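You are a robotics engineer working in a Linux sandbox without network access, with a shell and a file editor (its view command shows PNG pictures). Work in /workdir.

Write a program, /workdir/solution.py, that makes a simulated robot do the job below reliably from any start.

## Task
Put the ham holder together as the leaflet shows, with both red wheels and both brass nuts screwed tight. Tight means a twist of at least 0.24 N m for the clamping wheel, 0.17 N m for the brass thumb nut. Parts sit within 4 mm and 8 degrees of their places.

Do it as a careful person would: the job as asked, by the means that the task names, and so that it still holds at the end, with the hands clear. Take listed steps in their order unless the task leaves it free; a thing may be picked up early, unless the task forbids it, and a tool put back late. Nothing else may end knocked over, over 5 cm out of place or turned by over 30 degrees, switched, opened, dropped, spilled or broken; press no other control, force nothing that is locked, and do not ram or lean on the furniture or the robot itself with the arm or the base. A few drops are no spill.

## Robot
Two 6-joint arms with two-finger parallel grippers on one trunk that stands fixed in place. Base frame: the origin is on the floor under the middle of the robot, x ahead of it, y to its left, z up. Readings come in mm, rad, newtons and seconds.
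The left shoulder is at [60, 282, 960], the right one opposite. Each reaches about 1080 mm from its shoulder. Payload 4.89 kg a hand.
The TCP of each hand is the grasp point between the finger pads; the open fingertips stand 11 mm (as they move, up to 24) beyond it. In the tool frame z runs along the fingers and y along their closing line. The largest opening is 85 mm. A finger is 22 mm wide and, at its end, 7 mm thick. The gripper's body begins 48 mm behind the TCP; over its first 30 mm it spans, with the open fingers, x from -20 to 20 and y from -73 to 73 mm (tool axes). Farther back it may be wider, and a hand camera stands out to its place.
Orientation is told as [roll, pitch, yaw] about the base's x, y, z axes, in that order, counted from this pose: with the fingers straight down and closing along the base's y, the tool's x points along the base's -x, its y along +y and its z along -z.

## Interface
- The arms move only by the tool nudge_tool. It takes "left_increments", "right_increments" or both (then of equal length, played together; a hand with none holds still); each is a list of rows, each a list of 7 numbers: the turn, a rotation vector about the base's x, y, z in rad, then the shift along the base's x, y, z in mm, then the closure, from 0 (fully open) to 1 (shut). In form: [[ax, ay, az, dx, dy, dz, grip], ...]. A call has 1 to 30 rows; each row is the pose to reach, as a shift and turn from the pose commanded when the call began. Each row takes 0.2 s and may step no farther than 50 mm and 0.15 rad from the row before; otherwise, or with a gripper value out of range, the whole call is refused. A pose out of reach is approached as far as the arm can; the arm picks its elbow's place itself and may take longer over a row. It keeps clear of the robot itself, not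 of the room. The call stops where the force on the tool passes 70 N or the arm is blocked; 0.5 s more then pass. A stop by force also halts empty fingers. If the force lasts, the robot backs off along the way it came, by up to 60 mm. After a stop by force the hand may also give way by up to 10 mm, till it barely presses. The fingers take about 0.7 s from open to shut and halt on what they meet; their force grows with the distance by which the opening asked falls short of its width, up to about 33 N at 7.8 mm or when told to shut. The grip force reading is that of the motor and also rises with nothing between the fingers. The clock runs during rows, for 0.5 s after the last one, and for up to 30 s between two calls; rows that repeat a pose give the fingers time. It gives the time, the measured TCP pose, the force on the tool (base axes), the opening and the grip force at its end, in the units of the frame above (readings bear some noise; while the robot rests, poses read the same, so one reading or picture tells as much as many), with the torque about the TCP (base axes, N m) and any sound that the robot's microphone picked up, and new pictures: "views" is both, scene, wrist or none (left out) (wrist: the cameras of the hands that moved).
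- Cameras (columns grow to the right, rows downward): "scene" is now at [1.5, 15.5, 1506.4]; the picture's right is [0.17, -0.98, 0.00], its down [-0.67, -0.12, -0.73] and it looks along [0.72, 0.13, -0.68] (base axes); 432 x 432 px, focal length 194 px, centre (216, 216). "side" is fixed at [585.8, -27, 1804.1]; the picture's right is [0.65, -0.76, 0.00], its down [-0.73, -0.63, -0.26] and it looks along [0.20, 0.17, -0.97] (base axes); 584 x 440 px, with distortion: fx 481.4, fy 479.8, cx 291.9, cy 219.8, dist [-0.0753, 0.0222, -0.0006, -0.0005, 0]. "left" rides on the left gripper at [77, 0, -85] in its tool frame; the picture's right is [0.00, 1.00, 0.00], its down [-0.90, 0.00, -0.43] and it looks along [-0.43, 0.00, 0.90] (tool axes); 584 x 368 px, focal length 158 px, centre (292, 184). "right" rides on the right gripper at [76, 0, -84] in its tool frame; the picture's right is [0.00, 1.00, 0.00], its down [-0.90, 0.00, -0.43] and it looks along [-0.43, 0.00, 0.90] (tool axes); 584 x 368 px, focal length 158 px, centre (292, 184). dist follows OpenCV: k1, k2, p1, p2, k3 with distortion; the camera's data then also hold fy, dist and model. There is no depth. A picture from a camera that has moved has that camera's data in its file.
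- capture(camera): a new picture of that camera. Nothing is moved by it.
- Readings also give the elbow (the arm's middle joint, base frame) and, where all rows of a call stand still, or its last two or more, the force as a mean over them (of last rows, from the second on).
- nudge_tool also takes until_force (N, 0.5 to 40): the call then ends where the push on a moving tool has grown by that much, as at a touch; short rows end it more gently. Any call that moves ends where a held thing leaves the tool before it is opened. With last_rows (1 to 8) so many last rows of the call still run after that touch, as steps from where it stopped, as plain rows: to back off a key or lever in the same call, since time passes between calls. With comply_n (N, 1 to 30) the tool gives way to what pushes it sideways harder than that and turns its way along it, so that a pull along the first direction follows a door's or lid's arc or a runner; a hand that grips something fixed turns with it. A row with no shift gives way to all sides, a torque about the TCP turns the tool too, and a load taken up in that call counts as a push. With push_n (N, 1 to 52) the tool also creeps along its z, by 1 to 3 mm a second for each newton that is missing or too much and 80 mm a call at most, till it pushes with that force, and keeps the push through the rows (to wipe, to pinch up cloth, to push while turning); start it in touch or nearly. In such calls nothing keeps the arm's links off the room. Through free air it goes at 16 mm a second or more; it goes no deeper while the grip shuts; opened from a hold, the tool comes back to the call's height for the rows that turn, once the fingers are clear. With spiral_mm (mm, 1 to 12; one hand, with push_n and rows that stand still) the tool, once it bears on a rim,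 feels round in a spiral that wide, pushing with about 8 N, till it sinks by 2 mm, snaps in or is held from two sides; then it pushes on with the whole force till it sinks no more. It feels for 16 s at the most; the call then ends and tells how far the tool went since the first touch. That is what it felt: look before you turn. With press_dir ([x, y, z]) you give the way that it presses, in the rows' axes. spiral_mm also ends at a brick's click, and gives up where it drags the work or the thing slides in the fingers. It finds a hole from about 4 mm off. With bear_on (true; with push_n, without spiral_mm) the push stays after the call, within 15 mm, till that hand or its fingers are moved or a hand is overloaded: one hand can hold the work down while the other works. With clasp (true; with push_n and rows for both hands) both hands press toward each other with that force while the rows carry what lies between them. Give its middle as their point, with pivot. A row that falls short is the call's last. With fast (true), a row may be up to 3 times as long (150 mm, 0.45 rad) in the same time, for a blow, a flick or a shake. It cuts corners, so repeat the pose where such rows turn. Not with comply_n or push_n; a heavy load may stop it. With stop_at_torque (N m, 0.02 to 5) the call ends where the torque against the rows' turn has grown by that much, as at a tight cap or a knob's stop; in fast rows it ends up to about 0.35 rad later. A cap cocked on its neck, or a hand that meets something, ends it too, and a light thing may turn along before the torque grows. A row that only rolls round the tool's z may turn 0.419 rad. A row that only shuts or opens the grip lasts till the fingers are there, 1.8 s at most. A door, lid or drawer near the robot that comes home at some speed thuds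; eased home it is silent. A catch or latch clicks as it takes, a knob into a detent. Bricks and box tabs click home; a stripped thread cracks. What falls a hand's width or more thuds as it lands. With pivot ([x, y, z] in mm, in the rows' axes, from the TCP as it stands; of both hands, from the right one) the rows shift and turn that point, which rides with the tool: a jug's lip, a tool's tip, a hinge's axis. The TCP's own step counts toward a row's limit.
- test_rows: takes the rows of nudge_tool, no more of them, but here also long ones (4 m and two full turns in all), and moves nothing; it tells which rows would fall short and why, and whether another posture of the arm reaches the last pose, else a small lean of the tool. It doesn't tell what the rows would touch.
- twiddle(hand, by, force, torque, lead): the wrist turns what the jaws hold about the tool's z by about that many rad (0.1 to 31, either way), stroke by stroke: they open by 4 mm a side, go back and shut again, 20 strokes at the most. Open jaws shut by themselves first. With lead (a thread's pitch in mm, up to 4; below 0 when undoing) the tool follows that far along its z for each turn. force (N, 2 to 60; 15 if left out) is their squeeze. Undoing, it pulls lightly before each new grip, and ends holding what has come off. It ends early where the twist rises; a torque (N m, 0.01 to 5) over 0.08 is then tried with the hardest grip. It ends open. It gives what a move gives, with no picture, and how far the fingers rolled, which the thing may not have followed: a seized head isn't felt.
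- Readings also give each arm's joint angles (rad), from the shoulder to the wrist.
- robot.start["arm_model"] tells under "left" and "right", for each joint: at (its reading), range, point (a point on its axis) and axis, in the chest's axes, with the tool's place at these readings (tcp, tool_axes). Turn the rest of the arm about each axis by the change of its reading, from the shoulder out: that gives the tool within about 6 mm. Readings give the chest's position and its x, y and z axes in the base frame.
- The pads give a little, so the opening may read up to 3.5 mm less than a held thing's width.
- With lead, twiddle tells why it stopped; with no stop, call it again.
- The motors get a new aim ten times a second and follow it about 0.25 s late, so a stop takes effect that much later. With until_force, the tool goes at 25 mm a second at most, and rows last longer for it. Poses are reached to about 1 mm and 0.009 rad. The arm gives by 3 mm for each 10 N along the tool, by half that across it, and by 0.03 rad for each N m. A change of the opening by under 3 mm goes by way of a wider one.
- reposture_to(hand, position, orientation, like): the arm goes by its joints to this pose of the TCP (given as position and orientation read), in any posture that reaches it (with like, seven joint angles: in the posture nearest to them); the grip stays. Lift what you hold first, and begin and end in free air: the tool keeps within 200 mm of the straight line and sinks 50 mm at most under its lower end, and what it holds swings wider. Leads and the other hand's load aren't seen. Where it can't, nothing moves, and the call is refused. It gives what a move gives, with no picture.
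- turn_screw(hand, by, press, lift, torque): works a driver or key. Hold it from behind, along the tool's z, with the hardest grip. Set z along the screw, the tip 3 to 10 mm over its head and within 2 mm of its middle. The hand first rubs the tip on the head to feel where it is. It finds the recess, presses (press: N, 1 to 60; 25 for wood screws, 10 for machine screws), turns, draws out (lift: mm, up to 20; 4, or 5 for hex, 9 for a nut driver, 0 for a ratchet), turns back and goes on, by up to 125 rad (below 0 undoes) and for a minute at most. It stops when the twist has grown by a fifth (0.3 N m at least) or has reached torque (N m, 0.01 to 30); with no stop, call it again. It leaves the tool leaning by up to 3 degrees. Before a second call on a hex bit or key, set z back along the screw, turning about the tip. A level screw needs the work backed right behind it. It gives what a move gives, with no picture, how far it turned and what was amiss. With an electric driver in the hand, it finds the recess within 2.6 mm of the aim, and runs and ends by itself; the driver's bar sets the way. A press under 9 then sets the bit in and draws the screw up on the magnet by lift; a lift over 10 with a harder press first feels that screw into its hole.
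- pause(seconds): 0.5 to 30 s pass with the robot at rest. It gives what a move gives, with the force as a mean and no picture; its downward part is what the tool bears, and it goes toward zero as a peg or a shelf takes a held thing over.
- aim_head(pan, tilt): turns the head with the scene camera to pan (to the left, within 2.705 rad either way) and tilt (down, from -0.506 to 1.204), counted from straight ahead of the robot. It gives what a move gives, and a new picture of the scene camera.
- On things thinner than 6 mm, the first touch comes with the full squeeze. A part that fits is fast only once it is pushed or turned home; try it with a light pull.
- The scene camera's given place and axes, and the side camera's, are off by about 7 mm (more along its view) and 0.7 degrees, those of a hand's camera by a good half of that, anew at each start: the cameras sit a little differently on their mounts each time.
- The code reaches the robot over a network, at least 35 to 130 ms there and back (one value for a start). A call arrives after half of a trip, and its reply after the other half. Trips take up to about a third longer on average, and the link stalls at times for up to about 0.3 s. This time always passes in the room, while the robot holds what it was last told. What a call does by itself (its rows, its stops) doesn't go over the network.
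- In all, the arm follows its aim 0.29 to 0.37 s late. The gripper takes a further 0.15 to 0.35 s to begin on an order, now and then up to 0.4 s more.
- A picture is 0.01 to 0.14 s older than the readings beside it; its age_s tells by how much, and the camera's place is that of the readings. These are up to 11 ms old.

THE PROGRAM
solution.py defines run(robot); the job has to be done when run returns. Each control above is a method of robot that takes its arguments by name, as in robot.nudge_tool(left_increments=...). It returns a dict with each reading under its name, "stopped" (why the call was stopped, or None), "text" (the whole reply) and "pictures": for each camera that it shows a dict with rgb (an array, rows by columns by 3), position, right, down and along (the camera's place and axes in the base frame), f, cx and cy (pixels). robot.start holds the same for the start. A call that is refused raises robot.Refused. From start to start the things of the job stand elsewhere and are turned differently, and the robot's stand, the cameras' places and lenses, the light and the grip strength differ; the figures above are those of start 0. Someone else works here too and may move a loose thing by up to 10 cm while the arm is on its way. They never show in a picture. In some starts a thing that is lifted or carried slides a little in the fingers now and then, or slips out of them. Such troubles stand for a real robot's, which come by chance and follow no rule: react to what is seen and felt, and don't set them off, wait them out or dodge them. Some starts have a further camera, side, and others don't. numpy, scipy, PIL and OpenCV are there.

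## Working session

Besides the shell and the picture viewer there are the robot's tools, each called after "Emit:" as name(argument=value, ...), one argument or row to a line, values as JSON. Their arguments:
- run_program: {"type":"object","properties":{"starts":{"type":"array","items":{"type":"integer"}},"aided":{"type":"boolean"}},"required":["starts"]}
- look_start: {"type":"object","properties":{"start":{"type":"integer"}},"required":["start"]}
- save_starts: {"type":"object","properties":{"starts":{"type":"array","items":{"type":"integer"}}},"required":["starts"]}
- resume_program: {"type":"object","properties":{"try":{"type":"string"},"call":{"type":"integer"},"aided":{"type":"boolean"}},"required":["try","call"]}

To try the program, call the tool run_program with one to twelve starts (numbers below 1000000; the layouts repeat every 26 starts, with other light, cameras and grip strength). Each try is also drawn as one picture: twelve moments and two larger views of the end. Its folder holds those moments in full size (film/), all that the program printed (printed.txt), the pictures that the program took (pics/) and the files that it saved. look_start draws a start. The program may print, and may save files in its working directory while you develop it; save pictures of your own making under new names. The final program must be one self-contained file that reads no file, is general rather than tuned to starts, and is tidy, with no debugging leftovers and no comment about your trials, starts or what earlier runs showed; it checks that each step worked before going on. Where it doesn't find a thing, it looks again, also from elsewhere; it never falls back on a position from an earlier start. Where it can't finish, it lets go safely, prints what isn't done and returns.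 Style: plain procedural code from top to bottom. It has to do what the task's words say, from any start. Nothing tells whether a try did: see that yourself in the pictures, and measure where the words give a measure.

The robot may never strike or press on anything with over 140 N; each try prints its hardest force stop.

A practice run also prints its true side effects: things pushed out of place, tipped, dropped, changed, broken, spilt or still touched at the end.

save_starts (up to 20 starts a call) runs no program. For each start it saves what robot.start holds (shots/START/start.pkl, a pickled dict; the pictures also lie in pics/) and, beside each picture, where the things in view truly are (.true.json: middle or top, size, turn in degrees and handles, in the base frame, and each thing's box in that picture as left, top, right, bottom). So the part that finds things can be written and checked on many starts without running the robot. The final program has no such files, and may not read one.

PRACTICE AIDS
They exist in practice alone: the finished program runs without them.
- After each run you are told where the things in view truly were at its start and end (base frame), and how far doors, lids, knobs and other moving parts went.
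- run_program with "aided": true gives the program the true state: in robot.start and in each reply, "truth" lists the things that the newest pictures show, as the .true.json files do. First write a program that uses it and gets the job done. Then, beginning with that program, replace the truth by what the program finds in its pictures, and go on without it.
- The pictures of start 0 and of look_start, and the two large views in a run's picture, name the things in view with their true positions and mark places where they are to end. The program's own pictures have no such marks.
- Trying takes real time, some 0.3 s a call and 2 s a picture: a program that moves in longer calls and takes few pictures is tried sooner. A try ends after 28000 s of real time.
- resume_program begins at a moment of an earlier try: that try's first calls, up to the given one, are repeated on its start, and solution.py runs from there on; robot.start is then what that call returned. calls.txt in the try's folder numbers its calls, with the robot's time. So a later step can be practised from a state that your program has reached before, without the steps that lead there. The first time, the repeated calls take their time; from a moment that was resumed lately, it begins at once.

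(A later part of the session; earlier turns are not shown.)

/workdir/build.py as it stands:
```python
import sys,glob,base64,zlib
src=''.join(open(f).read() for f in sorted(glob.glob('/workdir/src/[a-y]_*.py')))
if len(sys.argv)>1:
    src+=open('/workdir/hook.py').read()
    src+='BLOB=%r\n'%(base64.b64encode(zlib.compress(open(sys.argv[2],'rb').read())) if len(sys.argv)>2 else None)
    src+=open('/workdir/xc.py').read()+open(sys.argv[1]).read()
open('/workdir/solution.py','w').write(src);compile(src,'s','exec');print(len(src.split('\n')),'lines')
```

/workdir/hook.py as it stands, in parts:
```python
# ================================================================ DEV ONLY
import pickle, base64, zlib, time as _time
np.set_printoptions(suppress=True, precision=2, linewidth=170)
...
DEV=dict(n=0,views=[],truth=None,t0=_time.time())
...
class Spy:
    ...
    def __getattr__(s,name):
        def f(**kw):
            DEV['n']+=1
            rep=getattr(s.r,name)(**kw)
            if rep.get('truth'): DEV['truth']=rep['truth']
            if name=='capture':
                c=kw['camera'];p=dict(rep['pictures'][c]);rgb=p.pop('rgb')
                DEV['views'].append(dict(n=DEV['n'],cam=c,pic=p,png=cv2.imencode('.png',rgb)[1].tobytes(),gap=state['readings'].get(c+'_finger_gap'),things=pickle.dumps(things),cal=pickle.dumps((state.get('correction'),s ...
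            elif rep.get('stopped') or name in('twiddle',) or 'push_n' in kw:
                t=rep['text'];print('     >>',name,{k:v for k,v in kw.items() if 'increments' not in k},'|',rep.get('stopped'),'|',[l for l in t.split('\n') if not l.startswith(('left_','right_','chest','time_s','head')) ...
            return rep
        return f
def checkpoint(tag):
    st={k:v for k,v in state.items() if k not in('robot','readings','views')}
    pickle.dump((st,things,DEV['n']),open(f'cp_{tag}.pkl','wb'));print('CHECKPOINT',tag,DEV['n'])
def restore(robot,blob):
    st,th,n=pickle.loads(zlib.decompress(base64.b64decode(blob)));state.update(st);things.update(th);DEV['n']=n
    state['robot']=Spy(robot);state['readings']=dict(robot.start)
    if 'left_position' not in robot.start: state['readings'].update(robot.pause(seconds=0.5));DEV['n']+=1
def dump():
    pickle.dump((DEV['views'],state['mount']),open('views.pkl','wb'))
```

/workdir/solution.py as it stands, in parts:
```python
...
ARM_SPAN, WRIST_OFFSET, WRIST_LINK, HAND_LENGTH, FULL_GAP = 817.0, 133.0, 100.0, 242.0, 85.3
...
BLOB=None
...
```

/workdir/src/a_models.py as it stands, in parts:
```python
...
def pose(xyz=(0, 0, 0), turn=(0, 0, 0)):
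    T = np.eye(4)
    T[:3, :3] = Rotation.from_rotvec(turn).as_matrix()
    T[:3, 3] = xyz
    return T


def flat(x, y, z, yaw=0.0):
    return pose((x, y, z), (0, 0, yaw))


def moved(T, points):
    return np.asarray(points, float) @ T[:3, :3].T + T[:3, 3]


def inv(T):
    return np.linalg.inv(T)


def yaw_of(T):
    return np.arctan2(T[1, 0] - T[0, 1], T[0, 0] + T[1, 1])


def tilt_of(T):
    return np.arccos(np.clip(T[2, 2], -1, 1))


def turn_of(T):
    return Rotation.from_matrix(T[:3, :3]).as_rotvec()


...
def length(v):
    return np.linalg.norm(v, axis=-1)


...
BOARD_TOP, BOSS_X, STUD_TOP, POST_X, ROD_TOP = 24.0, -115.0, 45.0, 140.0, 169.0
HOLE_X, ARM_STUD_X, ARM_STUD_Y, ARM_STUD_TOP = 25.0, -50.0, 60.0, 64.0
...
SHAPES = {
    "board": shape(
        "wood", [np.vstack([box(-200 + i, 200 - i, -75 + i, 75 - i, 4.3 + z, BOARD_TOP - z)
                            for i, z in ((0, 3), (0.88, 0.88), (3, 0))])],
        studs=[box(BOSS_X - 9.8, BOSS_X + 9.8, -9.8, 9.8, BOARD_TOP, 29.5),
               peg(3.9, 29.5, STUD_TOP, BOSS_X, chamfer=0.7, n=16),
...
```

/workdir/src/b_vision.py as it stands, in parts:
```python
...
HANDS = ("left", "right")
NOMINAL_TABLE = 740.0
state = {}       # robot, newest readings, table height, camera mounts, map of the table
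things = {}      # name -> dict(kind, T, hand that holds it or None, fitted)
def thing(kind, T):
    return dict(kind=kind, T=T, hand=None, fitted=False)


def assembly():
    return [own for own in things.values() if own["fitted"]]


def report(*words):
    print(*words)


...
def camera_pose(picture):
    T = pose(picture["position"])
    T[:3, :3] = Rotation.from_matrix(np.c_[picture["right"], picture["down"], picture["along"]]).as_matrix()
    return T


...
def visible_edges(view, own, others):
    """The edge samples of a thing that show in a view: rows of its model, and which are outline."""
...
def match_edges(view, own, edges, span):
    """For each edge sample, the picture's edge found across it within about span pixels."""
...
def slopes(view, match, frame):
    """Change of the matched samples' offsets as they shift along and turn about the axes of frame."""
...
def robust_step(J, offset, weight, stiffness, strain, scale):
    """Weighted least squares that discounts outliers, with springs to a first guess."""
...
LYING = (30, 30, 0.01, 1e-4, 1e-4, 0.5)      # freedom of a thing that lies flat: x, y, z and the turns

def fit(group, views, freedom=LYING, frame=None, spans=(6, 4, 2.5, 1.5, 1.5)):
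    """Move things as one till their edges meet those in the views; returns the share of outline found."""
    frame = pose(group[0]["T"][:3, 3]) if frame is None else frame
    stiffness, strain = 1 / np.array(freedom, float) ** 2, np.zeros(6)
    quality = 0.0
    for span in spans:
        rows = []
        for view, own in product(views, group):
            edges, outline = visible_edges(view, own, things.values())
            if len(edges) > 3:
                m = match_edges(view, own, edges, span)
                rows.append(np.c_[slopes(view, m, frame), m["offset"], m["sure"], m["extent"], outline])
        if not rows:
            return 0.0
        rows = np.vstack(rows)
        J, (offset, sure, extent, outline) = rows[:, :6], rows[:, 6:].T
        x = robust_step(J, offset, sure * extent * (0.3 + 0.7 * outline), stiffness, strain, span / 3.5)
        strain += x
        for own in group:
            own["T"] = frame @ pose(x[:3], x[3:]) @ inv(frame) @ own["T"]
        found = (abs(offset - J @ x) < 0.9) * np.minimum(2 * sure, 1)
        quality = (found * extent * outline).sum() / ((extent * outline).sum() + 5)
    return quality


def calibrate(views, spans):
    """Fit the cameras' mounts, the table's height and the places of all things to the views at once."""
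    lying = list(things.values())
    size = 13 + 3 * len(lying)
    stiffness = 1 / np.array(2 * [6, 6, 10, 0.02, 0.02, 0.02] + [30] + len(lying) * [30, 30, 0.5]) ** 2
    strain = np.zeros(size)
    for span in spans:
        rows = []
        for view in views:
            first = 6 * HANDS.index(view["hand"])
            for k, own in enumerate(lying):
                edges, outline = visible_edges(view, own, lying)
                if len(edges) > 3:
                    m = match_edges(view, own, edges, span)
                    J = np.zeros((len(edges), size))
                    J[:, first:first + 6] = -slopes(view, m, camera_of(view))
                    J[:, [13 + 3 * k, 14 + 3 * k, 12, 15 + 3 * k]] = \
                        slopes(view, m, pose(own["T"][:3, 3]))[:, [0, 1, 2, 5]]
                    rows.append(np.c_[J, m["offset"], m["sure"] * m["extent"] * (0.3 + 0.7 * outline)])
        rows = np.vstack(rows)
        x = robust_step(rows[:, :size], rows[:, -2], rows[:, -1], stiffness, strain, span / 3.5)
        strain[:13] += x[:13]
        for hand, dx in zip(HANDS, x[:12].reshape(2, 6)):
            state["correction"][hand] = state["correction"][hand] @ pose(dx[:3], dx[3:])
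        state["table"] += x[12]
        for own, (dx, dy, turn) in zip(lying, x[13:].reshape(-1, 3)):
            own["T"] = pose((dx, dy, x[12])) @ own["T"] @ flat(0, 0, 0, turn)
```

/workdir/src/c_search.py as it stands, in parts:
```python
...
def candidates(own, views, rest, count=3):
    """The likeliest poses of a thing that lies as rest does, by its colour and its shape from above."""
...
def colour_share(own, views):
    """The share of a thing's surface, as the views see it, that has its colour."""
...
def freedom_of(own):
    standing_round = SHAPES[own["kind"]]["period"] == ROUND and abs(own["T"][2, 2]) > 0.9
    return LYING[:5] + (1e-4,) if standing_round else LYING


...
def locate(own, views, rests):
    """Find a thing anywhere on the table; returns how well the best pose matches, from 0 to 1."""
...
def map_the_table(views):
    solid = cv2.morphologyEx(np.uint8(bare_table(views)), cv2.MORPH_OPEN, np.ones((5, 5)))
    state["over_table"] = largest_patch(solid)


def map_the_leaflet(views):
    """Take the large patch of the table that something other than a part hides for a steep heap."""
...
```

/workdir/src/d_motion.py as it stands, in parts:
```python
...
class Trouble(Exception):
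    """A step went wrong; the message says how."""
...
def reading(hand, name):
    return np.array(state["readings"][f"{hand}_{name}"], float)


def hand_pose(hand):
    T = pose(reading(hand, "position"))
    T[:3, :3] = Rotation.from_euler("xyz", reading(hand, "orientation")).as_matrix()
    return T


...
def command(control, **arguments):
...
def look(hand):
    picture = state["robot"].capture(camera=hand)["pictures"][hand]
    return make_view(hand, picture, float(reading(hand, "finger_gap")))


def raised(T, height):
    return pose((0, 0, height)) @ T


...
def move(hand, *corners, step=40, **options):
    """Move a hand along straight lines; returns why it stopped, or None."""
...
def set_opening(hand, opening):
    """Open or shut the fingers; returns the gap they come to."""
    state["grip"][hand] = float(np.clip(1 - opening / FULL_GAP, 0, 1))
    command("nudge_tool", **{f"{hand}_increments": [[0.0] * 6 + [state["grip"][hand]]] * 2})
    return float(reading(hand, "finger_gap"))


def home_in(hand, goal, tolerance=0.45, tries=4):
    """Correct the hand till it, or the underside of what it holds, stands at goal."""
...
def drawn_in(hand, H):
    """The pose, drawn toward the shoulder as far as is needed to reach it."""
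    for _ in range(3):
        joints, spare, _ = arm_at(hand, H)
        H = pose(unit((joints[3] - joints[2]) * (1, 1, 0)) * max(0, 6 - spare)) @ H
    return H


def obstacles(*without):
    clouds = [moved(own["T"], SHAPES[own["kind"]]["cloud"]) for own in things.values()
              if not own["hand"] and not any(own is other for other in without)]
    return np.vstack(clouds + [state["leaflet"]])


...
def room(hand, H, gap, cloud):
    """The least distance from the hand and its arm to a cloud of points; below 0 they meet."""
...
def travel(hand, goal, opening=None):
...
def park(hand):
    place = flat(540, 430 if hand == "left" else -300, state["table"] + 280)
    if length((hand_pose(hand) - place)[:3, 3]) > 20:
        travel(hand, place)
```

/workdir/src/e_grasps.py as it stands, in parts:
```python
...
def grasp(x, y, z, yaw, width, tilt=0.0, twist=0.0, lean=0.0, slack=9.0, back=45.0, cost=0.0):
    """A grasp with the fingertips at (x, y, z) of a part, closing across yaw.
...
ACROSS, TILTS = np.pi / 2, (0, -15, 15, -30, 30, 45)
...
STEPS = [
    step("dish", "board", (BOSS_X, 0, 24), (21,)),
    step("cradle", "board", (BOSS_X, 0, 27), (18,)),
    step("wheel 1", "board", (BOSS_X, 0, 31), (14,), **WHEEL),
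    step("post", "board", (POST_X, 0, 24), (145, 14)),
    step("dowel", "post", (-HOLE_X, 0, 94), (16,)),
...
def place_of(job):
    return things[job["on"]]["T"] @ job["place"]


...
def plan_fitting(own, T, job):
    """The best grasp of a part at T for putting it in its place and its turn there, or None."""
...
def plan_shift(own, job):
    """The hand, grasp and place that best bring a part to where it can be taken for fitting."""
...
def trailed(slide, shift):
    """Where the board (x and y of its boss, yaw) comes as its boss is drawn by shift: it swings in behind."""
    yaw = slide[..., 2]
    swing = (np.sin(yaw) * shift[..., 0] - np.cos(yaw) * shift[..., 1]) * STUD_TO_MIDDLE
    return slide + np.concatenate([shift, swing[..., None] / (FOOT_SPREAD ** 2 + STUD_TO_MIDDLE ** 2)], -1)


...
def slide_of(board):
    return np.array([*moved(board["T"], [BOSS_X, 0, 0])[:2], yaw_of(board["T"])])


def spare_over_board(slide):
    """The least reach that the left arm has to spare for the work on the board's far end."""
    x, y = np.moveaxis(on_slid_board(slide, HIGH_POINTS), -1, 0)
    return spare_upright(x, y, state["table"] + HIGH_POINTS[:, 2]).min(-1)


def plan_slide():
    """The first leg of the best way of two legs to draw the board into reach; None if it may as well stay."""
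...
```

View /workdir/v/a.png

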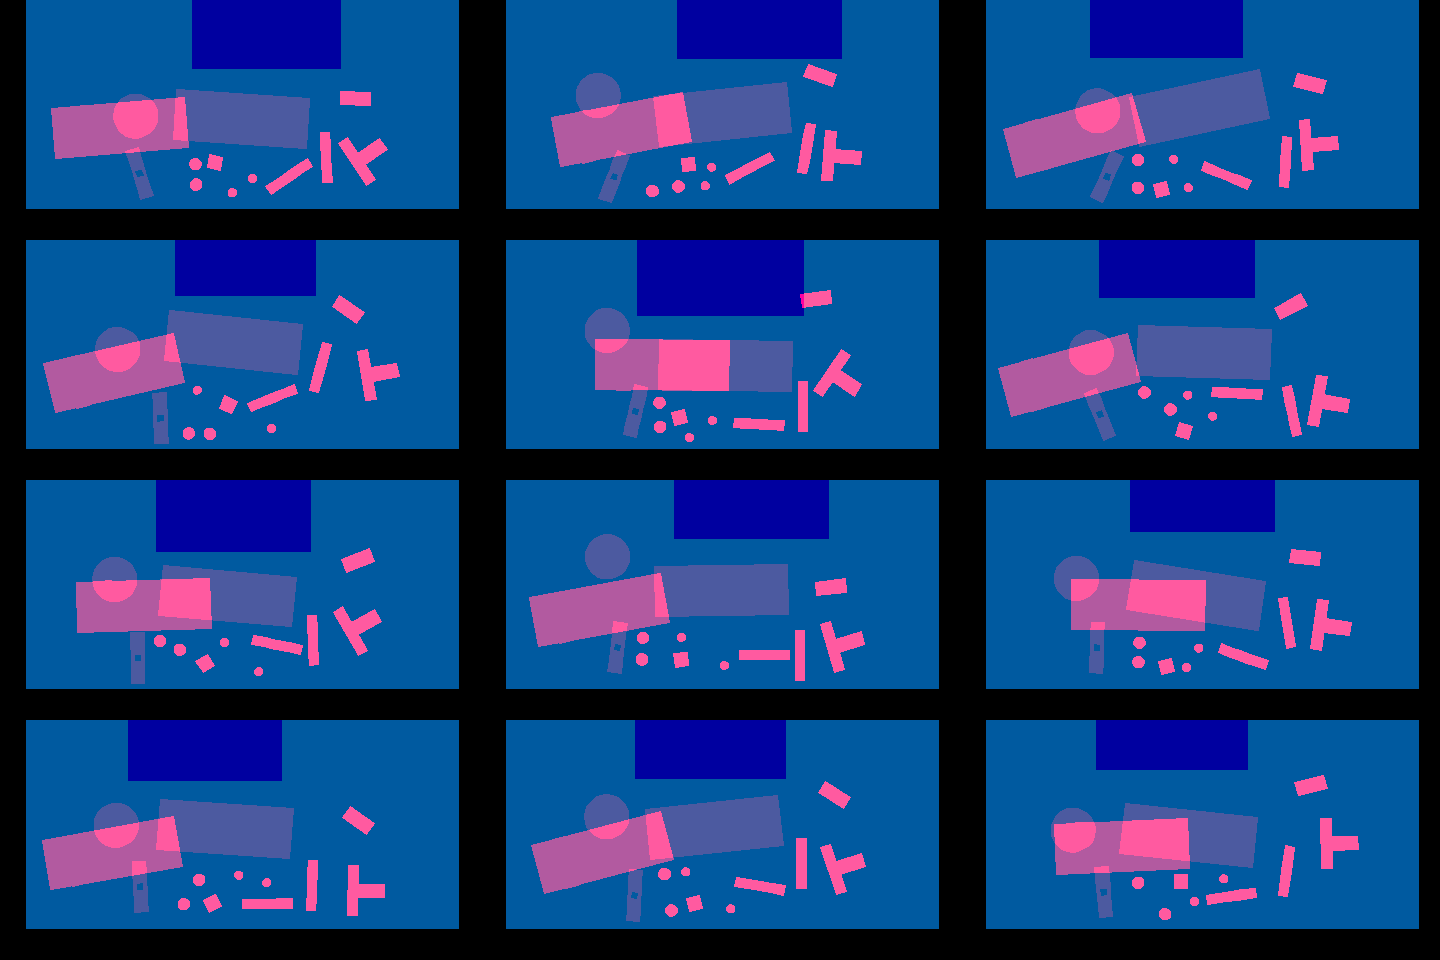

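```bash
cd /workdir && python3 - <<'EOF'
s=open('src/b_vision.py').read()
old=s[s.index('def fit(group'):s.index('def calibrate')]
new='''def fit(group, views, freedom=LYING, frame=None, spans=(6, 4, 2.5, 1.5, 1.5), focus=np.inf):
    """Move things as one till their edges meet those in the views; returns the share of outline found.

    freedom tells how far they may shift along and turn about the axes of frame. Edges farther
    than focus from its origin count less.
    """
    frame = pose(group[0]["T"][:3, 3]) if frame is None else frame
    stiffness, strain = 1 / np.array(freedom, float) ** 2, np.zeros(6)
    quality = 0.0
    for span in spans:
        rows = []
        for view, own in product(views, group):
            edges, outline = visible_edges(view, own, things.values())
            if len(edges) > 3:
                m = match_edges(view, own, edges, span)
                nearness = 1 / (1 + (length(m["points"] - frame[:3, 3]) / focus) ** 3)
                rows.append(np.c_[slopes(view, m, frame), m["offset"], m["sure"], m["extent"], outline, nearness])
        if not rows:
            return 0.0
        rows = np.vstack(rows)
        J, (offset, sure, extent, outline, nearness) = rows[:, :6], rows[:, 6:].T
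        x = robust_step(J, offset, sure * extent * nearness * (0.3 + 0.7 * outline), stiffness, strain, span / 3.5)
        strain += x
        for own in group:
            own["T"] = frame @ pose(x[:3], x[3:]) @ inv(frame) @ own["T"]
        found = (abs(offset - J @ x) < 0.9) * np.minimum(2 * sure, 1)
        quality = (found * extent * outline).sum() / ((extent * outline).sum() + 5)
    return quality


'''
s=s.replace(old,new)
s=s.replace('''    lying = list(things.values())
''','''    lying = [own for own in things.values() if own["kind"] != "dowel"]
''')
s=s.replace("edges, outline = visible_edges(view, own, lying)","edges, outline = visible_edges(view, own, things.values())")
open('src/b_vision.py','w').write(s)
EOF
cat > src/f_steps.py <<'EOF'


# ---------------------------------------------------------------- taking and putting down

IN_FINGERS = (3, 0.3, 3, 0.003, 0.1, 0.005)      # freedom of a held part, in the hand's frame


def confirm(own, view):
    """Fit a part to a close view, and make sure that it is about where it was."""
    before = own["T"]
    quality = fit([own], [view], freedom_of(own))
    report("  seen", quality, (own["T"] - before)[:3, 3], colour_share(own, [view]))
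    if quality < 0.5 or length((own["T"] - before)[:3, 3]) > 8:
        own["T"] = before
        raise Trouble("it is not where it was")
    if own["kind"] == "post":
        seen = own["T"]
        own["T"] = seen @ flat(0, 0, 0, np.pi)
        other = fit([own], [view], spans=(1.5,))
        report("  flipped", other)
        if other > quality + 0.03:
            raise Trouble("its holes lie the other way round")
        own["T"] = seen


def take(hand, own, chosen):
    """Grasp a part where a last look shows it to be."""
    travel(hand, own["T"] @ chosen["take"] @ chosen["back"], chosen["opening"])
    confirm(own, look(hand))
    goal = own["T"] @ chosen["take"]
    home_in(hand, goal @ chosen["back"], 1.0, 2)
    if move(hand, goal, step=8, until_force=5):
        raise Trouble("the fingers met something")
    home_in(hand, goal, 0.7, 2)
    gap = set_opening(hand, 0)
    here = hand_pose(hand)
    report("  gap", gap, reading(hand, "grip_force"), reading(hand, "ft_force"))
    if not -3.5 < gap - chosen["width"] < 3:
        raise Trouble("the fingers did not get it")
    slide = (inv(here) @ goal)[0, 3] * (not chosen["twist"])
    T = here @ flat(slide, 0, 0) @ inv(chosen["hold"])
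    own["T"] = before = flat(T[0, 3], T[1, 3], own["T"][2, 3], yaw_of(T))
    quality = fit([own], [look(hand)], freedom_of(own), spans=(6, 4, 2.5, 1.5) if chosen["twist"] else (3, 2, 1.5))
    report("  in fingers", quality, (own["T"] - before)[:3, 3], np.degrees(yaw_of(own["T"] @ inv(before))))
    own.update(hand=hand, in_hand=inv(here) @ own["T"], gap=gap, grasp=chosen)


def check_hold(own, view):
    """Find how a part sits in the fingers now; returns how far any of it has moved in them."""
    before, here = own["T"], hand_pose(own["hand"])
    quality = fit([own], [view], IN_FINGERS, here, spans=(4, 2.5, 1.5, 1.5))
    corners = SHAPES[own["kind"]]["corners"]
    shift = length(moved(own["T"], corners) - moved(before, corners)).max()
    change = inv(here) @ own["T"] @ inv(before) @ here
    report("  hold", quality, shift, change[:3, 3], np.degrees(turn_of(change)), reading(own["hand"], "finger_gap"))
    own["in_hand"] = inv(here) @ own["T"]
    return shift


def holding_at(own, T):
    """The pose of the hand that has the part it holds at T."""
    return T @ inv(own["in_hand"])


def let_go(own):
    """Open the fingers and draw them back; returns a view from there."""
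    hand, own["hand"] = own["hand"], None
    set_opening(hand, own["grasp"]["opening"])
    move(hand, drawn_in(hand, hand_pose(hand) @ own["grasp"]["back"]), step=15)
    return look(hand)


def put_down(own, T):
    """Set a held part on the table."""
    hand = own["hand"]
    travel(hand, holding_at(own, raised(T, 14)))
    check_hold(own, look(hand))
    move(hand, holding_at(own, raised(T, 5)), step=5, until_force=4)
    move(hand, holding_at(own, raised(T, -3)), step=1.5, until_force=3)
    own["T"] = flat(*own["T"][:2, 3], T[2, 3], yaw_of(own["T"]))
    confirm(own, let_go(own))


# ---------------------------------------------------------------- seating a part on its pins

def felt(hand):
    """The force and torque on a hand at rest."""
    command("pause", seconds=0.5)
    return np.r_[reading(hand, "ft_force"), reading(hand, "torque")]


def refit_assembly(view, about):
    """Bring the assembly into line with a view, above all near the pose about."""
    before = things["board"]["T"] @ inv(things["board"]["T"])
    T0 = things["board"]["T"]
    quality = fit(assembly(), [view], (0.5, 0.5, 1e-3, 1e-5, 1e-5, 0.003), pose(about[:3, 3]), (3, 2, 1.5), focus=60)
    D = things["board"]["T"] @ inv(T0)
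    report("  assembly", quality, (D @ about - about)[:3, 3], np.degrees(yaw_of(D)))
    return quality


def trial_offsets(first):
    """Offsets from a part's place to try in turn: shifts for its first pin, turns about the rod for the second."""
    if first:
        return [np.eye(4)] * 2 + [flat(*(r * np.array([np.cos(a), np.sin(a)])), 0)
                                  for r, n in ((1.3, 6), (2.5, 10)) for a in np.arange(n) * 2 * np.pi / n]
    return [flat(HOLE_X, 0, 0, turn) @ flat(-HOLE_X, 0, 0) for turn in (0, 0, 0.03, -0.03, 0.06, -0.06)]


def slide_down(own, job, height, free):
    """Lower a part along its pins to a height over its place, giving way to their push; True if it got there."""
    while (above := own["T"][2, 3] - place_of(job)[2, 3] - height) > 0.8:
        push = felt("left") - free
        report("  push", above + height, push)
        give = np.clip(0.12 * push[:2], -1, 1)
        if move("left", pose((*give, -min(above, 25))) @ hand_pose("left"), step=4, until_force=12):
            return False
    return True


def seat(own, job, turn):
    """Lower a held part over its pins till it bears."""
    def aim(height, offset=np.eye(4)):
        return holding_at(own, raised(place_of(job) @ offset @ flat(0, 0, 0, turn), height))

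    travel("left", aim(job["catches"][0] + 8))
    view = look("left")
    check_hold(own, view)
    refit_assembly(view, raised(place_of(job), job["catches"][0]))
    free = felt("left")
    for catch in job["catches"]:
        first = catch == job["catches"][0]
        if not first and not slide_down(own, job, catch + 4, free):
            raise Trouble("it sticks on its pin")
        for k, offset in enumerate(trial_offsets(first)):
            if first:
                home_in("left", aim(catch + 3, offset))
            elif k:
                now = flat(*moved(own["T"], [HOLE_X, 0, 0]), yaw_of(place_of(job) @ offset)) @ flat(-HOLE_X, 0, 0)
                move("left", holding_at(own, raised(now, place_of(job)[2, 3] + catch + 3 - now[2, 3])), step=5)
            report("  hover", k, (own["T"] - place_of(job))[:3, 3], np.degrees(turn_of(own["T"] @ inv(place_of(job) @ flat(0, 0, 0, turn)))))
            drop = own["T"][2, 3] - place_of(job)[2, 3] - catch + 4
            stopped = move("left", raised(hand_pose("left"), -drop), step=1, until_force=3)
            push = felt("left") - free
            shift = check_hold(own, look("left"))
            report("  entered", stopped is None, (own["T"] - place_of(job))[:3, 3], push)
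            if push[2] < 2 and shift < 2.5:
                break
            move("left", raised(hand_pose("left"), 6), step=6)
            check_hold(own, look("left"))
        else:
            raise Trouble("it does not go over its pin")
    slide_down(own, job, job["rests"] + 4, free)
    drop = own["T"][2, 3] - place_of(job)[2, 3] - job["rests"] + 4
    move("left", raised(hand_pose("left"), -drop), step=1.2, until_force=4)
    check_hold(own, look("left"))
    report("  bears", (own["T"] - place_of(job))[:3, 3], felt("left") - free)


# ---------------------------------------------------------------- screwing

ROLL_LIMIT, ROLL_STEP = 2.85, 0.41


def wrist_roll():
    return reading("left", "joint angles")[-1]


def roll(by, sink=0.0, shift=(0.0, 0.0), **options):
    """Set the fingers, then turn the left hand about its axis; by is counted anticlockwise from above."""
    n, axis, grip = int(abs(by) / ROLL_STEP) + 1, hand_pose("left")[:3, 2], state["grip"]["left"]
    rows = [[*(axis * by * k / n).tolist(), *map(float, shift), float(-sink * k / n), grip] for k in range(n + 1)]
    return command("nudge_tool", left_increments=rows, **options)["stopped"]


def screw_down(own, job):
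    """Turn a wheel or nut down its thread, stroke by stroke, till it takes the step's torque."""
    chosen, turned = own["grasp"], 0.0
    own["hand"] = None
    set_opening("left", chosen["opening"])
    axis, start = place_of(job)[:2, 3], own["T"][2, 3] + chosen["hold"][2, 3]
    for _ in range(20):
        state["grip"]["left"] = 1 - chosen["opening"] / FULL_GAP
        roll(ROLL_LIMIT - wrist_roll())
        here = hand_pose("left")
        z = max(start - turned * job["pitch"] / (2 * np.pi), place_of(job)[2, 3] + chosen["hold"][2, 3])
        error = np.r_[axis, z] - here[:3, 3]
        lean = turn_of(flat(0, 0, 0, yaw_of(here)) @ inv(here))
        command("nudge_tool", left_increments=[[*lean.tolist(), *error.tolist(), state["grip"]["left"]]])
        free = felt("left")
        set_opening("left", 0)
        push = felt("left") - free
        axis = axis + np.clip(0.1 * push[:2], -0.5, 0.5)
        before = wrist_roll()
        stopped = roll(-ROLL_LIMIT - before, (ROLL_LIMIT + before) * job["pitch"] / (2 * np.pi), stop_at_torque=0.12)
        turned += before - wrist_roll()
        report("  stroke", turned, error, np.degrees(lean), "push", push, "end", felt("left") - free, reading("left", "finger_gap"), stopped)
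        if stopped:
            for _ in range(8):
                twist = felt("left")[5] - free[5]
                report("  twist", twist)
                if twist > job["torque"] or wrist_roll() < -ROLL_LIMIT - 0.1:
                    break
                roll(-0.04)
            if twist > job["torque"]:
                break
    else:
        raise Trouble("it does not come tight")
    state["grip"]["left"] = 1 - chosen["opening"] / FULL_GAP
    roll(-wrist_roll())
    move("left", drawn_in("left", hand_pose("left") @ chosen["back"]), step=15)
    return look("left")


# ---------------------------------------------------------------- sliding the board

def slide_board():
    """Draw the board by the stud on its boss to where the left hand reaches all of it."""
    board, hold = things["board"], grasp(BOSS_X, 0, 33.5, ACROSS, 8, slack=8, back=35)
    holding = False
    for _ in range(10):
        leg = plan_slide()
        if leg is None:
            break
        if not holding:
            travel("left", board["T"] @ hold["hold"] @ hold["back"], hold["opening"])
            refit_assembly(look("left"), board["T"] @ flat(BOSS_X, 0, STUD_TOP))
            if move("left", board["T"] @ hold["hold"], step=8, until_force=5):
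                raise Trouble("the fingers met something")
            home_in("left", board["T"] @ hold["hold"], 0.7, 2)
            holding = set_opening("left", 0) > 4
            report("  stud", reading("left", "finger_gap"))
        leg = leg * min(1, 90 / length(leg))
        slide = slide_of(board)
        for _ in range(8):
            slide = trailed(slide, leg / 8)
        T = flat(*slide[:2], board["T"][2, 3], slide[2]) @ flat(-BOSS_X, 0, 0)
        stopped = move("left", T @ hold["hold"], step=12)
        change = pose((hand_pose("left") - T @ hold["hold"])[:3, 3] * (1, 1, 0)) @ T @ inv(board["T"])
        for own in assembly():
            own["T"] = change @ own["T"]
        before = board["T"]
        quality = fit([board], [look("left")], (2, 2, 1e-3, 1e-5, 1e-5, 0.1), board["T"] @ flat(BOSS_X, 0, 0), (10, 8, 6, 4, 2.5, 1.5))
        for own in assembly():
            if own is not board:
                own["T"] = board["T"] @ inv(before) @ own["T"]
        report("  slid", leg, stopped, quality, slide_of(board)[:2] - slide[:2], np.degrees([yaw_of(change), slide_of(board)[2] - slide[2]]), reading("left", "ft_force"), reading("left", "finger_gap"), spare_over_board(slide_of(board)))
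    if holding:
        set_opening("left", hold["opening"])
        move("left", hand_pose("left") @ hold["back"], step=15)
        refit_assembly(look("left"), board["T"] @ flat(BOSS_X, 0, STUD_TOP))
EOF
cat > src/g_run.py <<'EOF'


# ---------------------------------------------------------------- the first look round

SEARCH_ORDER = ("board", "dish", "holder", "arm", "post", "saddle", "cradle", "bar", "wheel 1", "wheel 2",
                "nut 1", "nut 2")
# Hand, x, y, yaw, roll and pitch. The slanted views tell the table's height from the cameras'.
LOOKOUTS = (("right", 760, -260, -0.8, -0.3, 0), ("right", 940, -130, 0, 0, -0.4), ("right", 780, -20, 0.9, 0.3, 0),
            ("left", 780, 120, -0.9, -0.3, 0), ("left", 930, 220, 0, 0, -0.4), ("left", 700, 300, 0.3, 0, 0.2),
            ("left", 930, 500, 0, 0, -0.4), ("left", 780, 620, 0.9, 0.3, 0))


def survey():
    """Look over the whole table, find all parts and calibrate the hand cameras on them."""
    views = []
    for hand, x, y, yaw, roll, pitch in LOOKOUTS:
        if hand == "left":
            park("right")
        move(hand, pose((x, y, NOMINAL_TABLE + 220), (roll, pitch, 0)) @ flat(0, 0, 0, yaw), step=45)
        felt(hand)
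        views.append(look(hand))
    map_the_table(views)
    for name in SEARCH_ORDER:
        own = thing(name.split()[0], np.eye(4))
        own["T"] = candidates(own, views, flat(0, 0, state["table"]), 1)[0][1]
        things[name] = own
    calibrate(views, (8, 6, 4, 2.5, 1.5))
    for name in SEARCH_ORDER:
        quality = locate(things[name], views, [flat(0, 0, state["table"])])
        if quality < 0.7:
            report(name, quality)
    map_the_table(views)
    map_the_leaflet(views)
    things["dowel"] = thing("dowel", raised(things["holder"]["T"], 4))
    for yaw in (2.2, 0, -2.2):
        H = flat(*things["holder"]["T"][:2, 3], state["table"] + 105, yaw) @ pose((40, 0, 0), (0, -0.2, 0))
        if room("left", H, FULL_GAP, obstacles()) > 15:
            travel("left", H)
            felt("left")
            views.append(look("left"))
    calibrate(views, (4, 2.5, 1.5, 1.5))
    things["dowel"]["T"] = raised(things["holder"]["T"], 4)
    things["board"]["fitted"] = True
    report("calibrated", state["table"], state["correction"]["left"][:3, 3], np.degrees(turn_of(state["correction"]["left"])))


# ---------------------------------------------------------------- the job

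def bring_within_reach(own, job):
    """Move a part on the table till the left hand can take it for fitting; returns that grasp and its turn."""
    for _ in range(4):
        plan = plan_fitting(own, own["T"], job)
        if plan:
            park("right")
            return plan
        hand, chosen, T = plan_shift(own, job)
        report(" shift", hand, own["T"][:2, 3], T[:2, 3], np.degrees([tilt_of(chosen["take"]), chosen["twist"]]))
        park("right" if hand == "left" else "left")
        take(hand, own, chosen)
        put_down(own, T)
    raise Trouble("it cannot be brought within reach")


def fit_part(job):
    own = things[job["name"]]
    chosen, turn = bring_within_reach(own, job)
    take("left", own, chosen)
    seat(own, job, turn)
    view = screw_down(own, job) if job["pitch"] else let_go(own)
    refit_assembly(view, place_of(job))
    goal = own["T"] = place_of(job) @ flat(0, 0, 0, turn)
    own["fitted"] = True
    quality = fit([own], [view], freedom_of(own), spans=(4, 2.5, 1.5, 1.5))
    report("  placed", quality, (own["T"] - goal)[:3, 3], np.degrees(yaw_of(own["T"] @ inv(goal))))


def inspect_rod():
    rod = things["board"]["T"] @ flat(POST_X, 0, ROD_TOP)
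    travel("left", rod @ flat(-5, 0, 45, np.pi))
    felt("left")
    refit_assembly(look("left"), rod)


def do_step(job):
    report(job["name"])
    if job["name"] == "wheel 1":
        slide_board()
    fit_part(job)
    if job["name"] == "wheel 1":
        inspect_rod()


def begin(robot):
    state.update(robot=robot, readings=dict(robot.start), grip={hand: 0.0 for hand in HANDS}, blue={},
                 table=NOMINAL_TABLE, correction={hand: np.eye(4) for hand in HANDS}, leaflet=np.zeros((0, 3)))
    state["mount"] = {hand: inv(hand_pose(hand)) @ camera_pose(robot.start["pictures"][hand]) for hand in HANDS}
    things.clear()
EOF
cat > x5.py <<'EOF'
def run(robot):
    try:
        if BLOB: restore(robot,BLOB)
        else:
            begin(Spy(robot));survey();checkpoint('0')
        for k,job in enumerate(STEPS):
            if not things[job['name']]['fitted']:
                do_step(job);checkpoint(str(k+1))
    finally: dump()
EOF
: > xc.py; python3 build.py x5.py
```

```text
1462 lines
```

Emit:
run_program(
  starts=[0],
)

```text
start 0: the program crashed; ended at 158 s after 97 calls; force stops 0; side effects: none; picture: runs/013_start0/film.png
truly, at the start (base frame, mm): ham holder board middle [881.0, 204.0, 824.0], turned -94.0 degrees; fat dish middle [890.0, 521.0, 748.0], turned -98.0 degrees; ham cradle middle [718.0, 510.0, 763.0], turned -73.0 degrees; wooden post middle [943.0, -137.0, 795.0], turned -91.0 degrees; dowel middle [751.0, 284.0, 760.0], turned -101.0 degrees; cross arm middle [776.0, -176.0, 772.0], turned -56.0 degrees; hoof saddle middle [766.0, -50.0, 753.0], turned -87.0 degrees; clamp bar middle [709.0, 61.0, 750.0], turned 34.0 degrees; clamping wheel middle [685.0, 340.0, 750.0], turned -66.0 degrees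; brass thumb nut middle [660.0, 232.0, 748.0], turned -105.0 degrees; clamping wheel middle [746.0, 342.0, 750.0], turned -97.0 degrees; brass thumb nut middle [703.0, 170.0, 748.0], turned -91.0 degrees; dowel holder middle [751.0, 284.0, 750.0], turned -101.0 degrees
truly, at the end (base frame, mm): ham holder board middle [864.0, 471.0, 824.0], turned -89.0 degrees; fat dish middle [861.0, 587.0, 772.0], turned -93.0 degrees; ham cradle middle [860.0, 587.0, 790.0], turned -89.0 degrees; wooden post middle [943.0, -137.0, 795.0], turned -91.0 degrees; dowel middle [751.0, 284.0, 760.0], turned -101.0 degrees; cross arm middle [776.0, -176.0, 772.0], turned -56.0 degrees; hoof saddle middle [766.0, -50.0, 753.0], turned -87.0 degrees; clamp bar middle [709.0, 61.0, 750.0], turned 34.0 degrees; clamping wheel middle [659.0, 389.0, 750.0], turned -63.0 degrees; brass thumb nut middle [660.0, 232.0, 748.0], turned -105.0 degrees; clamping wheel middle [746.0, 342.0, 750.0], turned -97.0 degrees; brass thumb nut middle [703.0, 170.0, 748.0], turned -91.0 degrees; dowel holder middle [751.0, 284.0, 750.0], turned -101.0 degrees
66 t=103 r=74]   in fingers 0.96 [ 0.11  0.22 -0.  ] -0.11
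[68 t=107 r=77]   hold 0.93 2.3 [ 0.19 -0.03  0.11] [ 0.04 -1.   -0.11] 40.1
[68 t=107 r=77]   assembly 0.95 [-0.4   0.73 -0.  ] 0.08
[70 t=110 r=79]   hover 0 [ 0.05  0.13 21.64] [-0.08  0.04  0.03]
[73 t=113 r=81]   hold 0.92 1.32 [-1.15  0.15  0.44] [ 0.03 -0.34  0.03] 40.1
[73 t=113 r=81]   entered True [-0.56 -0.37 13.92] [-1.1  -0.5   0.7  -0.06  0.01 -0.03]
[74 t=114 r=82]   push 13.92 [-0.8   0.3   0.9  -0.03  0.02 -0.01]
     >> nudge_tool {'until_force': 4} | stopped in row 7 (left hand): the force on the tool changed by as much as was asked; the commanded pose now lies on the row's line, as far along as the tool got | ["left joints allow a turn about the tool's z of: [2.967, -3.142]", "stopped in row 7 (left hand): the force on the tool changed by as much as was asked; the commanded pose now lies on the row's line, as far along as the tool got"]
[77 t=117 r=85]   hold 0.8 0.79 [ 0.   -0.25 -0.34] [-0.07 -0.16 -0.01] 40.1
[78 t=119 r=86]   bears [-0.55 -0.24 -0.17] [-0.3  -0.4   1.5  -0.04  0.02 -0.04]
[81 t=122 r=88]   assembly 0.94 [-0.14 -0.05  0.  ] 0.0
[81 t=122 r=88]   placed 0.87 [-0.59 -0.22  0.  ] 0.08
CHECKPOINT 2 81
[81 t=122 r=88] wheel 1
[83 t=127 r=94]   assembly 0.92 [ 0.26  0.23 -0.  ] -0.0
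[86 t=132 r=97]   stud 7.6
[88 t=134 r=101]   slid [-11.89  89.21] None 0.98 [ 1.66 -2.08] [ 2.7  -0.47] [-0.8 -5.5 -2.4] 7.6 -22.92
[90 t=140 r=112]   slid [-7.69 89.67] None 0.98 [-1.22  0.48] [1.59 0.23] [-0.1 -4.6 -7.1] 7.6 -2.59
[92 t=146 r=122]   slid [-11.89  89.21] None 0.97 [2.08 0.24] [ 1.79 -0.14] [ 0.5 -3.6 -7.3] 7.6 9.97
[95 t=152 r=131]   assembly 0.9 [0.06 0.68 0.  ] -0.14
[97 t=158 r=137]   seen 0.0 [-0.34 -0.77 -0.  ] 0.0
Traceback (most recent call last):
  File "solution.py", line 1460, in run
    do_step(job);checkpoint(str(k+1))
    ~~~~~~~^^^^^
  File "solution.py", line 1400, in do_step
    fit_part(job)
    ~~~~~~~~^^^^^
  File "solution.py", line 1379, in fit_part
    take("left", own, chosen)
    ~~~~^^^^^^^^^^^^^^^^^^^^^
  File "solution.py", line 1090, in take
    confirm(own, look(hand))
    ~~~~~~~^^^^^^^^^^^^^^^^^
  File "solution.py", line 1076, in confirm
    raise Trouble("it is not where it was")
<run_path>.Trouble: it is not where it was
```

```bash
cd /workdir && python3 - <<'EOF'
s=open('src/g_run.py').read()
s=s.replace('''# ---------------------------------------------------------------- the job
''','''# ---------------------------------------------------------------- looking again

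def views_over(point):
    """Two views from above a point of the table, by the nearer hand."""
    hand = "left" if point[1] > 0 else "right"
    park("right" if hand == "left" else "left")
    views = []
    for side in (1, -1):
        H = pose((point[0], point[1] + 45 * side, state["table"] + 190), (0, -0.2, 0)) @ flat(0, 0, 0, 0.6 * side)
        H = drawn_in(hand, H)
        while room(hand, H, FULL_GAP, obstacles()) < 25 and H[2, 3] < state["table"] + 330:
            H = drawn_in(hand, raised(H, 20) @ flat(-8, 0, 0))
        travel(hand, H)
        felt(hand)
        views.append(look(hand))
    return views


def find_again(own):
    """Look for a part round where it was, then all over the table."""
    views = views_over(own["T"][:3, 3])
    quality = locate(own, views, [flat(0, 0, state["table"])])
    report(" found", quality, own["T"][:3, 3])


# ---------------------------------------------------------------- the job
''')
old=s[s.index('def do_step'):s.index('def begin')]
new='''def recover(own):
    """Get the hands free after a trouble and find the part again."""
    if own["hand"]:
        raise
    find_again(own)


def do_step(job):
    own = things[job["name"]]
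    for _ in range(5):
        report(job["name"])
        try:
            if job["name"] == "wheel 1":
                slide_board()
            if job["name"] == "post":
                inspect_rod()
            return fit_part(job)
        except Trouble as trouble:
            report(f"{job['name']}: {trouble}")
            recover(own)
    raise Trouble("it failed again and again")


'''
s=s.replace(old,new)
open('src/g_run.py','w').write(s)
s=open('hook.py').read()
s=s.replace('''t=rep['text'];print('     >>',name,{k:v for k,v in kw.items() if 'increments' not in k},'|',rep.get('stopped'),'|',[l for l in t.split('\\n') if not l.startswith(('left_','right_','chest','time_s','head'))][:6])''','''print('     >>',name,{k:v for k,v in kw.items() if 'increments' not in k},'|',(rep.get('stopped') or '').replace('the commanded pose now lies on the row\\'s line, as far along as the tool got','')[:200])
            if rep.get('sound'): print('     >> SOUND',DEV['n'],rep['sound'])''')
s=s.replace("def checkpoint(tag):","def checkpoint(tag):\n    sys.stdout.flush()").replace("import pickle,","import sys, pickle,")
open('hook.py','w').write(s)
EOF
head -32 runs/013_start0/printed.txt | cut -c1-200; python3 build.py x5.py runs/013_start0/cp_2.pkl
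```

```text
[34 t=60 r=45] calibrated 738.83 [-1.43 -2.83  6.92] [ 0.22  0.35 -0.03]
CHECKPOINT 0 34
[34 t=60 r=45] dish
[36 t=67 r=48]   seen 0.81 [-0.07 -0.54 -0.  ] 0.92
[40 t=73 r=51]   gap 4.4 30.4 [ 0.1 -0.6  1. ]
[41 t=73 r=52]   in fingers 0.89 [1.32 1.73 0.  ] -0.0
[43 t=76 r=55]   hold 0.91 3.19 [ 1.21 -0.13 -1.69] [0.61 0.37 0.  ] 4.4
[43 t=76 r=55]   assembly 0.83 [ 0.31 -0.1   0.  ] -0.0
[48 t=81 r=58]   hover 0 [ 0.03  0.12 23.34] [-0.16 -0.26 -0.12]
[51 t=84 r=61]   hold 0.9 0.88 [-0.33 -0.13  0.19] [ 0.45 -0.08 -0.02] 4.4
[51 t=84 r=61]   entered True [-0.61  0.96 17.98] [ 0.6  -0.4  -0.1  -0.05  0.    0.02]
[52 t=86 r=61]   push 17.98 [-0.3  -0.5  -0.9  -0.01 -0.01 -0.02]
     >> nudge_tool {'until_force': 4} | stopped in row 7 (left hand): the force on the tool changed by as much as was asked; the commanded pose now lies on the row's line, as far along as the tool got
[55 t=89 r=65]   hold 0.85 3.85 [-0.83  0.27  2.72] [-0.38 -0.54 -0.01] 4.4
[56 t=90 r=65]   bears [-0.54  1.04  1.35] [ 1.9  -3.    0.8  -0.12  0.01  0.15]
[59 t=94 r=68]   assembly 0.86 [-0.11 -0.28  0.  ] -0.02
[59 t=94 r=68]   placed 0.82 [-0.08  0.5   0.  ] 0.0
CHECKPOINT 1 59
[59 t=94 r=68] cradle
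[61 t=96 r=70]   seen 0.93 [-0.33 -0.43 -0.  ] 0.94
[65 t=103 r=73]   gap 40.1 32.9 [ 0.5  0.4 -0.3]
[66 t=103 r=74]   in fingers 0.96 [ 0.11  0.22 -0.  ] -0.11
[68 t=107 r=77]   hold 0.93 2.3 [ 0.19 -0.03  0.11] [ 0.04 -1.   -0.11] 40.1
[68 t=107 r=77]   assembly 0.95 [-0.4   0.73 -0.  ] 0.08
[70 t=110 r=79]   hover 0 [ 0.05  0.13 21.64] [-0.08  0.04  0.03]
[73 t=113 r=81]   hold 0.92 1.32 [-1.15  0.15  0.44] [ 0.03 -0.34  0.03] 40.1
[73 t=113 r=81]   entered True [-0.56 -0.37 13.92] [-1.1  -0.5   0.7  -0.06  0.01 -0.03]
[74 t=114 r=82]   push 13.92 [-0.8   0.3   0.9  -0.03  0.02 -0.01]
     >> nudge_tool {'until_force': 4} | stopped in row 7 (left hand): the force on the tool changed by as much as was asked; the commanded pose now lies on the row's line, as far along as the tool got
[77 t=117 r=85]   hold 0.8 0.79 [ 0.   -0.25 -0.34] [-0.07 -0.16 -0.01] 40.1
[78 t=119 r=86]   bears [-0.55 -0.24 -0.17] [-0.3  -0.4   1.5  -0.04  0.02 -0.04]
[81 t=122 r=88]   assembly 0.94 [-0.14 -0.05  0.  ] 0.0
1503 lines
```

Emit:
resume_program(
  try="013_start0",
  call=81,
)

```text
start 0: the program crashed; ended at 425 s after 186 calls; force stops 0; side effects: ham post is still touched; picture: runs/014_start0/film.png
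truly, at the start (base frame, mm): ham holder board middle [881.0, 204.0, 824.0], turned -94.0 degrees; fat dish middle [890.0, 521.0, 748.0], turned -98.0 degrees; ham cradle middle [718.0, 510.0, 763.0], turned -73.0 degrees; wooden post middle [943.0, -137.0, 795.0], turned -91.0 degrees; dowel middle [751.0, 284.0, 760.0], turned -101.0 degrees; cross arm middle [776.0, -176.0, 772.0], turned -56.0 degrees; hoof saddle middle [766.0, -50.0, 753.0], turned -87.0 degrees; clamp bar middle [709.0, 61.0, 750.0], turned 34.0 degrees; clamping wheel middle [685.0, 340.0, 750.0], turned -66.0 degrees; brass thumb nut middle [660.0, 232.0, 748.0], turned -105.0 degrees; clamping wheel middle [746.0, 342.0, 750.0], turned -97.0 degrees; brass thumb nut middle [703.0, 170.0, 748.0], turned -91.0 degrees; dowel holder middle [751.0, 284.0, 750.0], turned -101.0 degrees
truly, at the end (base frame, mm): ham holder board middle [864.0, 471.0, 824.0], turned -89.0 degrees; fat dish middle [862.0, 586.0, 772.0], turned -93.0 degrees; ham cradle middle [862.0, 585.0, 790.0], turned -89.0 degrees; wooden post middle [866.0, 328.0, 964.0], turned -89.0 degrees; dowel middle [751.0, 284.0, 760.0], turned -101.0 degrees; cross arm middle [776.0, -176.0, 772.0], turned -56.0 degrees; hoof saddle middle [766.0, -50.0, 753.0], turned -87.0 degrees; clamp bar middle [709.0, 61.0, 750.0], turned 34.0 degrees; clamping wheel middle [862.0, 586.0, 781.0], turned -78.0 degrees; brass thumb nut middle [660.0, 232.0, 748.0], turned -105.0 degrees; clamping wheel middle [746.0, 342.0, 750.0], turned -97.0 degrees; brass thumb nut middle [703.0, 170.0, 748.0], turned -91.0 degrees; dowel holder middle [751.0, 284.0, 750.0], turned -101.0 degrees; leaflet middle [1141.0, 125.0, 873.0], turned -96.0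 degrees
03
[226 t=358 r=299]   twist 0.33
[228 t=361 r=301]   twist 0.58
[231 t=366 r=305]   assembly 0.88 [1.11 0.53 0.  ] -0.22
[231 t=366 r=305]   placed 0.97 [0.25 0.22 0.  ] 0.0
CHECKPOINT 3 231
[231 t=366 r=305] post
[234 t=371 r=308]   assembly 0.85 [-0.97 -0.28 -0.  ] -0.05
[234 t=371 r=309]  shift right [ 943.69 -137.07] [862.  66.] [30.  0.]
[237 t=381 r=314]   seen 0.98 [-0.75  0.79 -0.  ] 0.92
[237 t=381 r=314]   flipped 0.9
[239 t=386 r=316]   gap 40.2 32.5 [-0.5 -0.8  0.1]
[240 t=386 r=317]   in fingers 0.98 [0.38 0.   0.  ] 0.05
[242 t=389 r=320]   hold 0.97 0.61 [ 0.01 -0.24  0.4 ] [ 0.09  0.11 -0.06] 40.2
     >> nudge_tool {'until_force': 3} | stopped in row 6 (right hand): the force on the tool changed by as much as was asked; 
[247 t=395 r=325]   seen 0.95 [-0.6   0.52  0.  ] 0.93
[247 t=395 r=325]   flipped 0.85
[250 t=404 r=330]   seen 0.98 [-0.19 -0.81 -0.  ] 0.87
[250 t=404 r=330]   flipped 0.78
[254 t=410 r=333]   gap 40.1 33.1 [ 0.2 -0.6  1. ]
[255 t=410 r=334]   in fingers 0.98 [-0.04  0.25 -0.  ] 0.14
[257 t=415 r=338]   hold 0.86 1.68 [0.01 0.11 0.21] [-0.02 -0.81 -0.07] 40.1
[257 t=415 r=338]   assembly 0.95 [-0.06  0.02 -0.  ] -0.0
[262 t=420 r=342]   hover 0 [ -0.19  -0.67 148.4 ] [ 0.12  0.33 -0.2 ]
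     >> nudge_tool {'until_force': 3} | stopped in row 6 (left hand): the force on the tool changed by as much as was asked; 
[265 t=423 r=345]   hold 0.88 1.52 [ 0.07 -0.15 -1.04] [-0.04  0.41  0.07] 40.1
[265 t=423 r=345]   entered False [ -0.27  -1.24 144.29] [ 0.3   0.5   0.1  -0.02 -0.03 -0.01]
[266 t=424 r=346]   push 144.29 [ 0.8   0.7   0.2  -0.04 -0.01  0.02]
     >> nudge_tool {'until_force': 12} | stopped in row 4 (left hand): the force on the tool changed by as much as was asked; 
[267 t=425 r=348] post: it sticks on its pin
Traceback (most recent call last):
  File "solution.py", line 1501, in run
    do_step(job);checkpoint(str(k+1))
    ~~~~~~~^^^^^
  File "solution.py", line 1440, in do_step
    recover(own)
    ~~~~~~~^^^^^
  File "solution.py", line 1437, in do_step
    return fit_part(job)
  File "solution.py", line 1405, in fit_part
    seat(own, job, turn)
    ~~~~^^^^^^^^^^^^^^^^
  File "solution.py", line 1195, in seat
    raise Trouble("it sticks on its pin")
<run_path>.Trouble: it sticks on its pin
```

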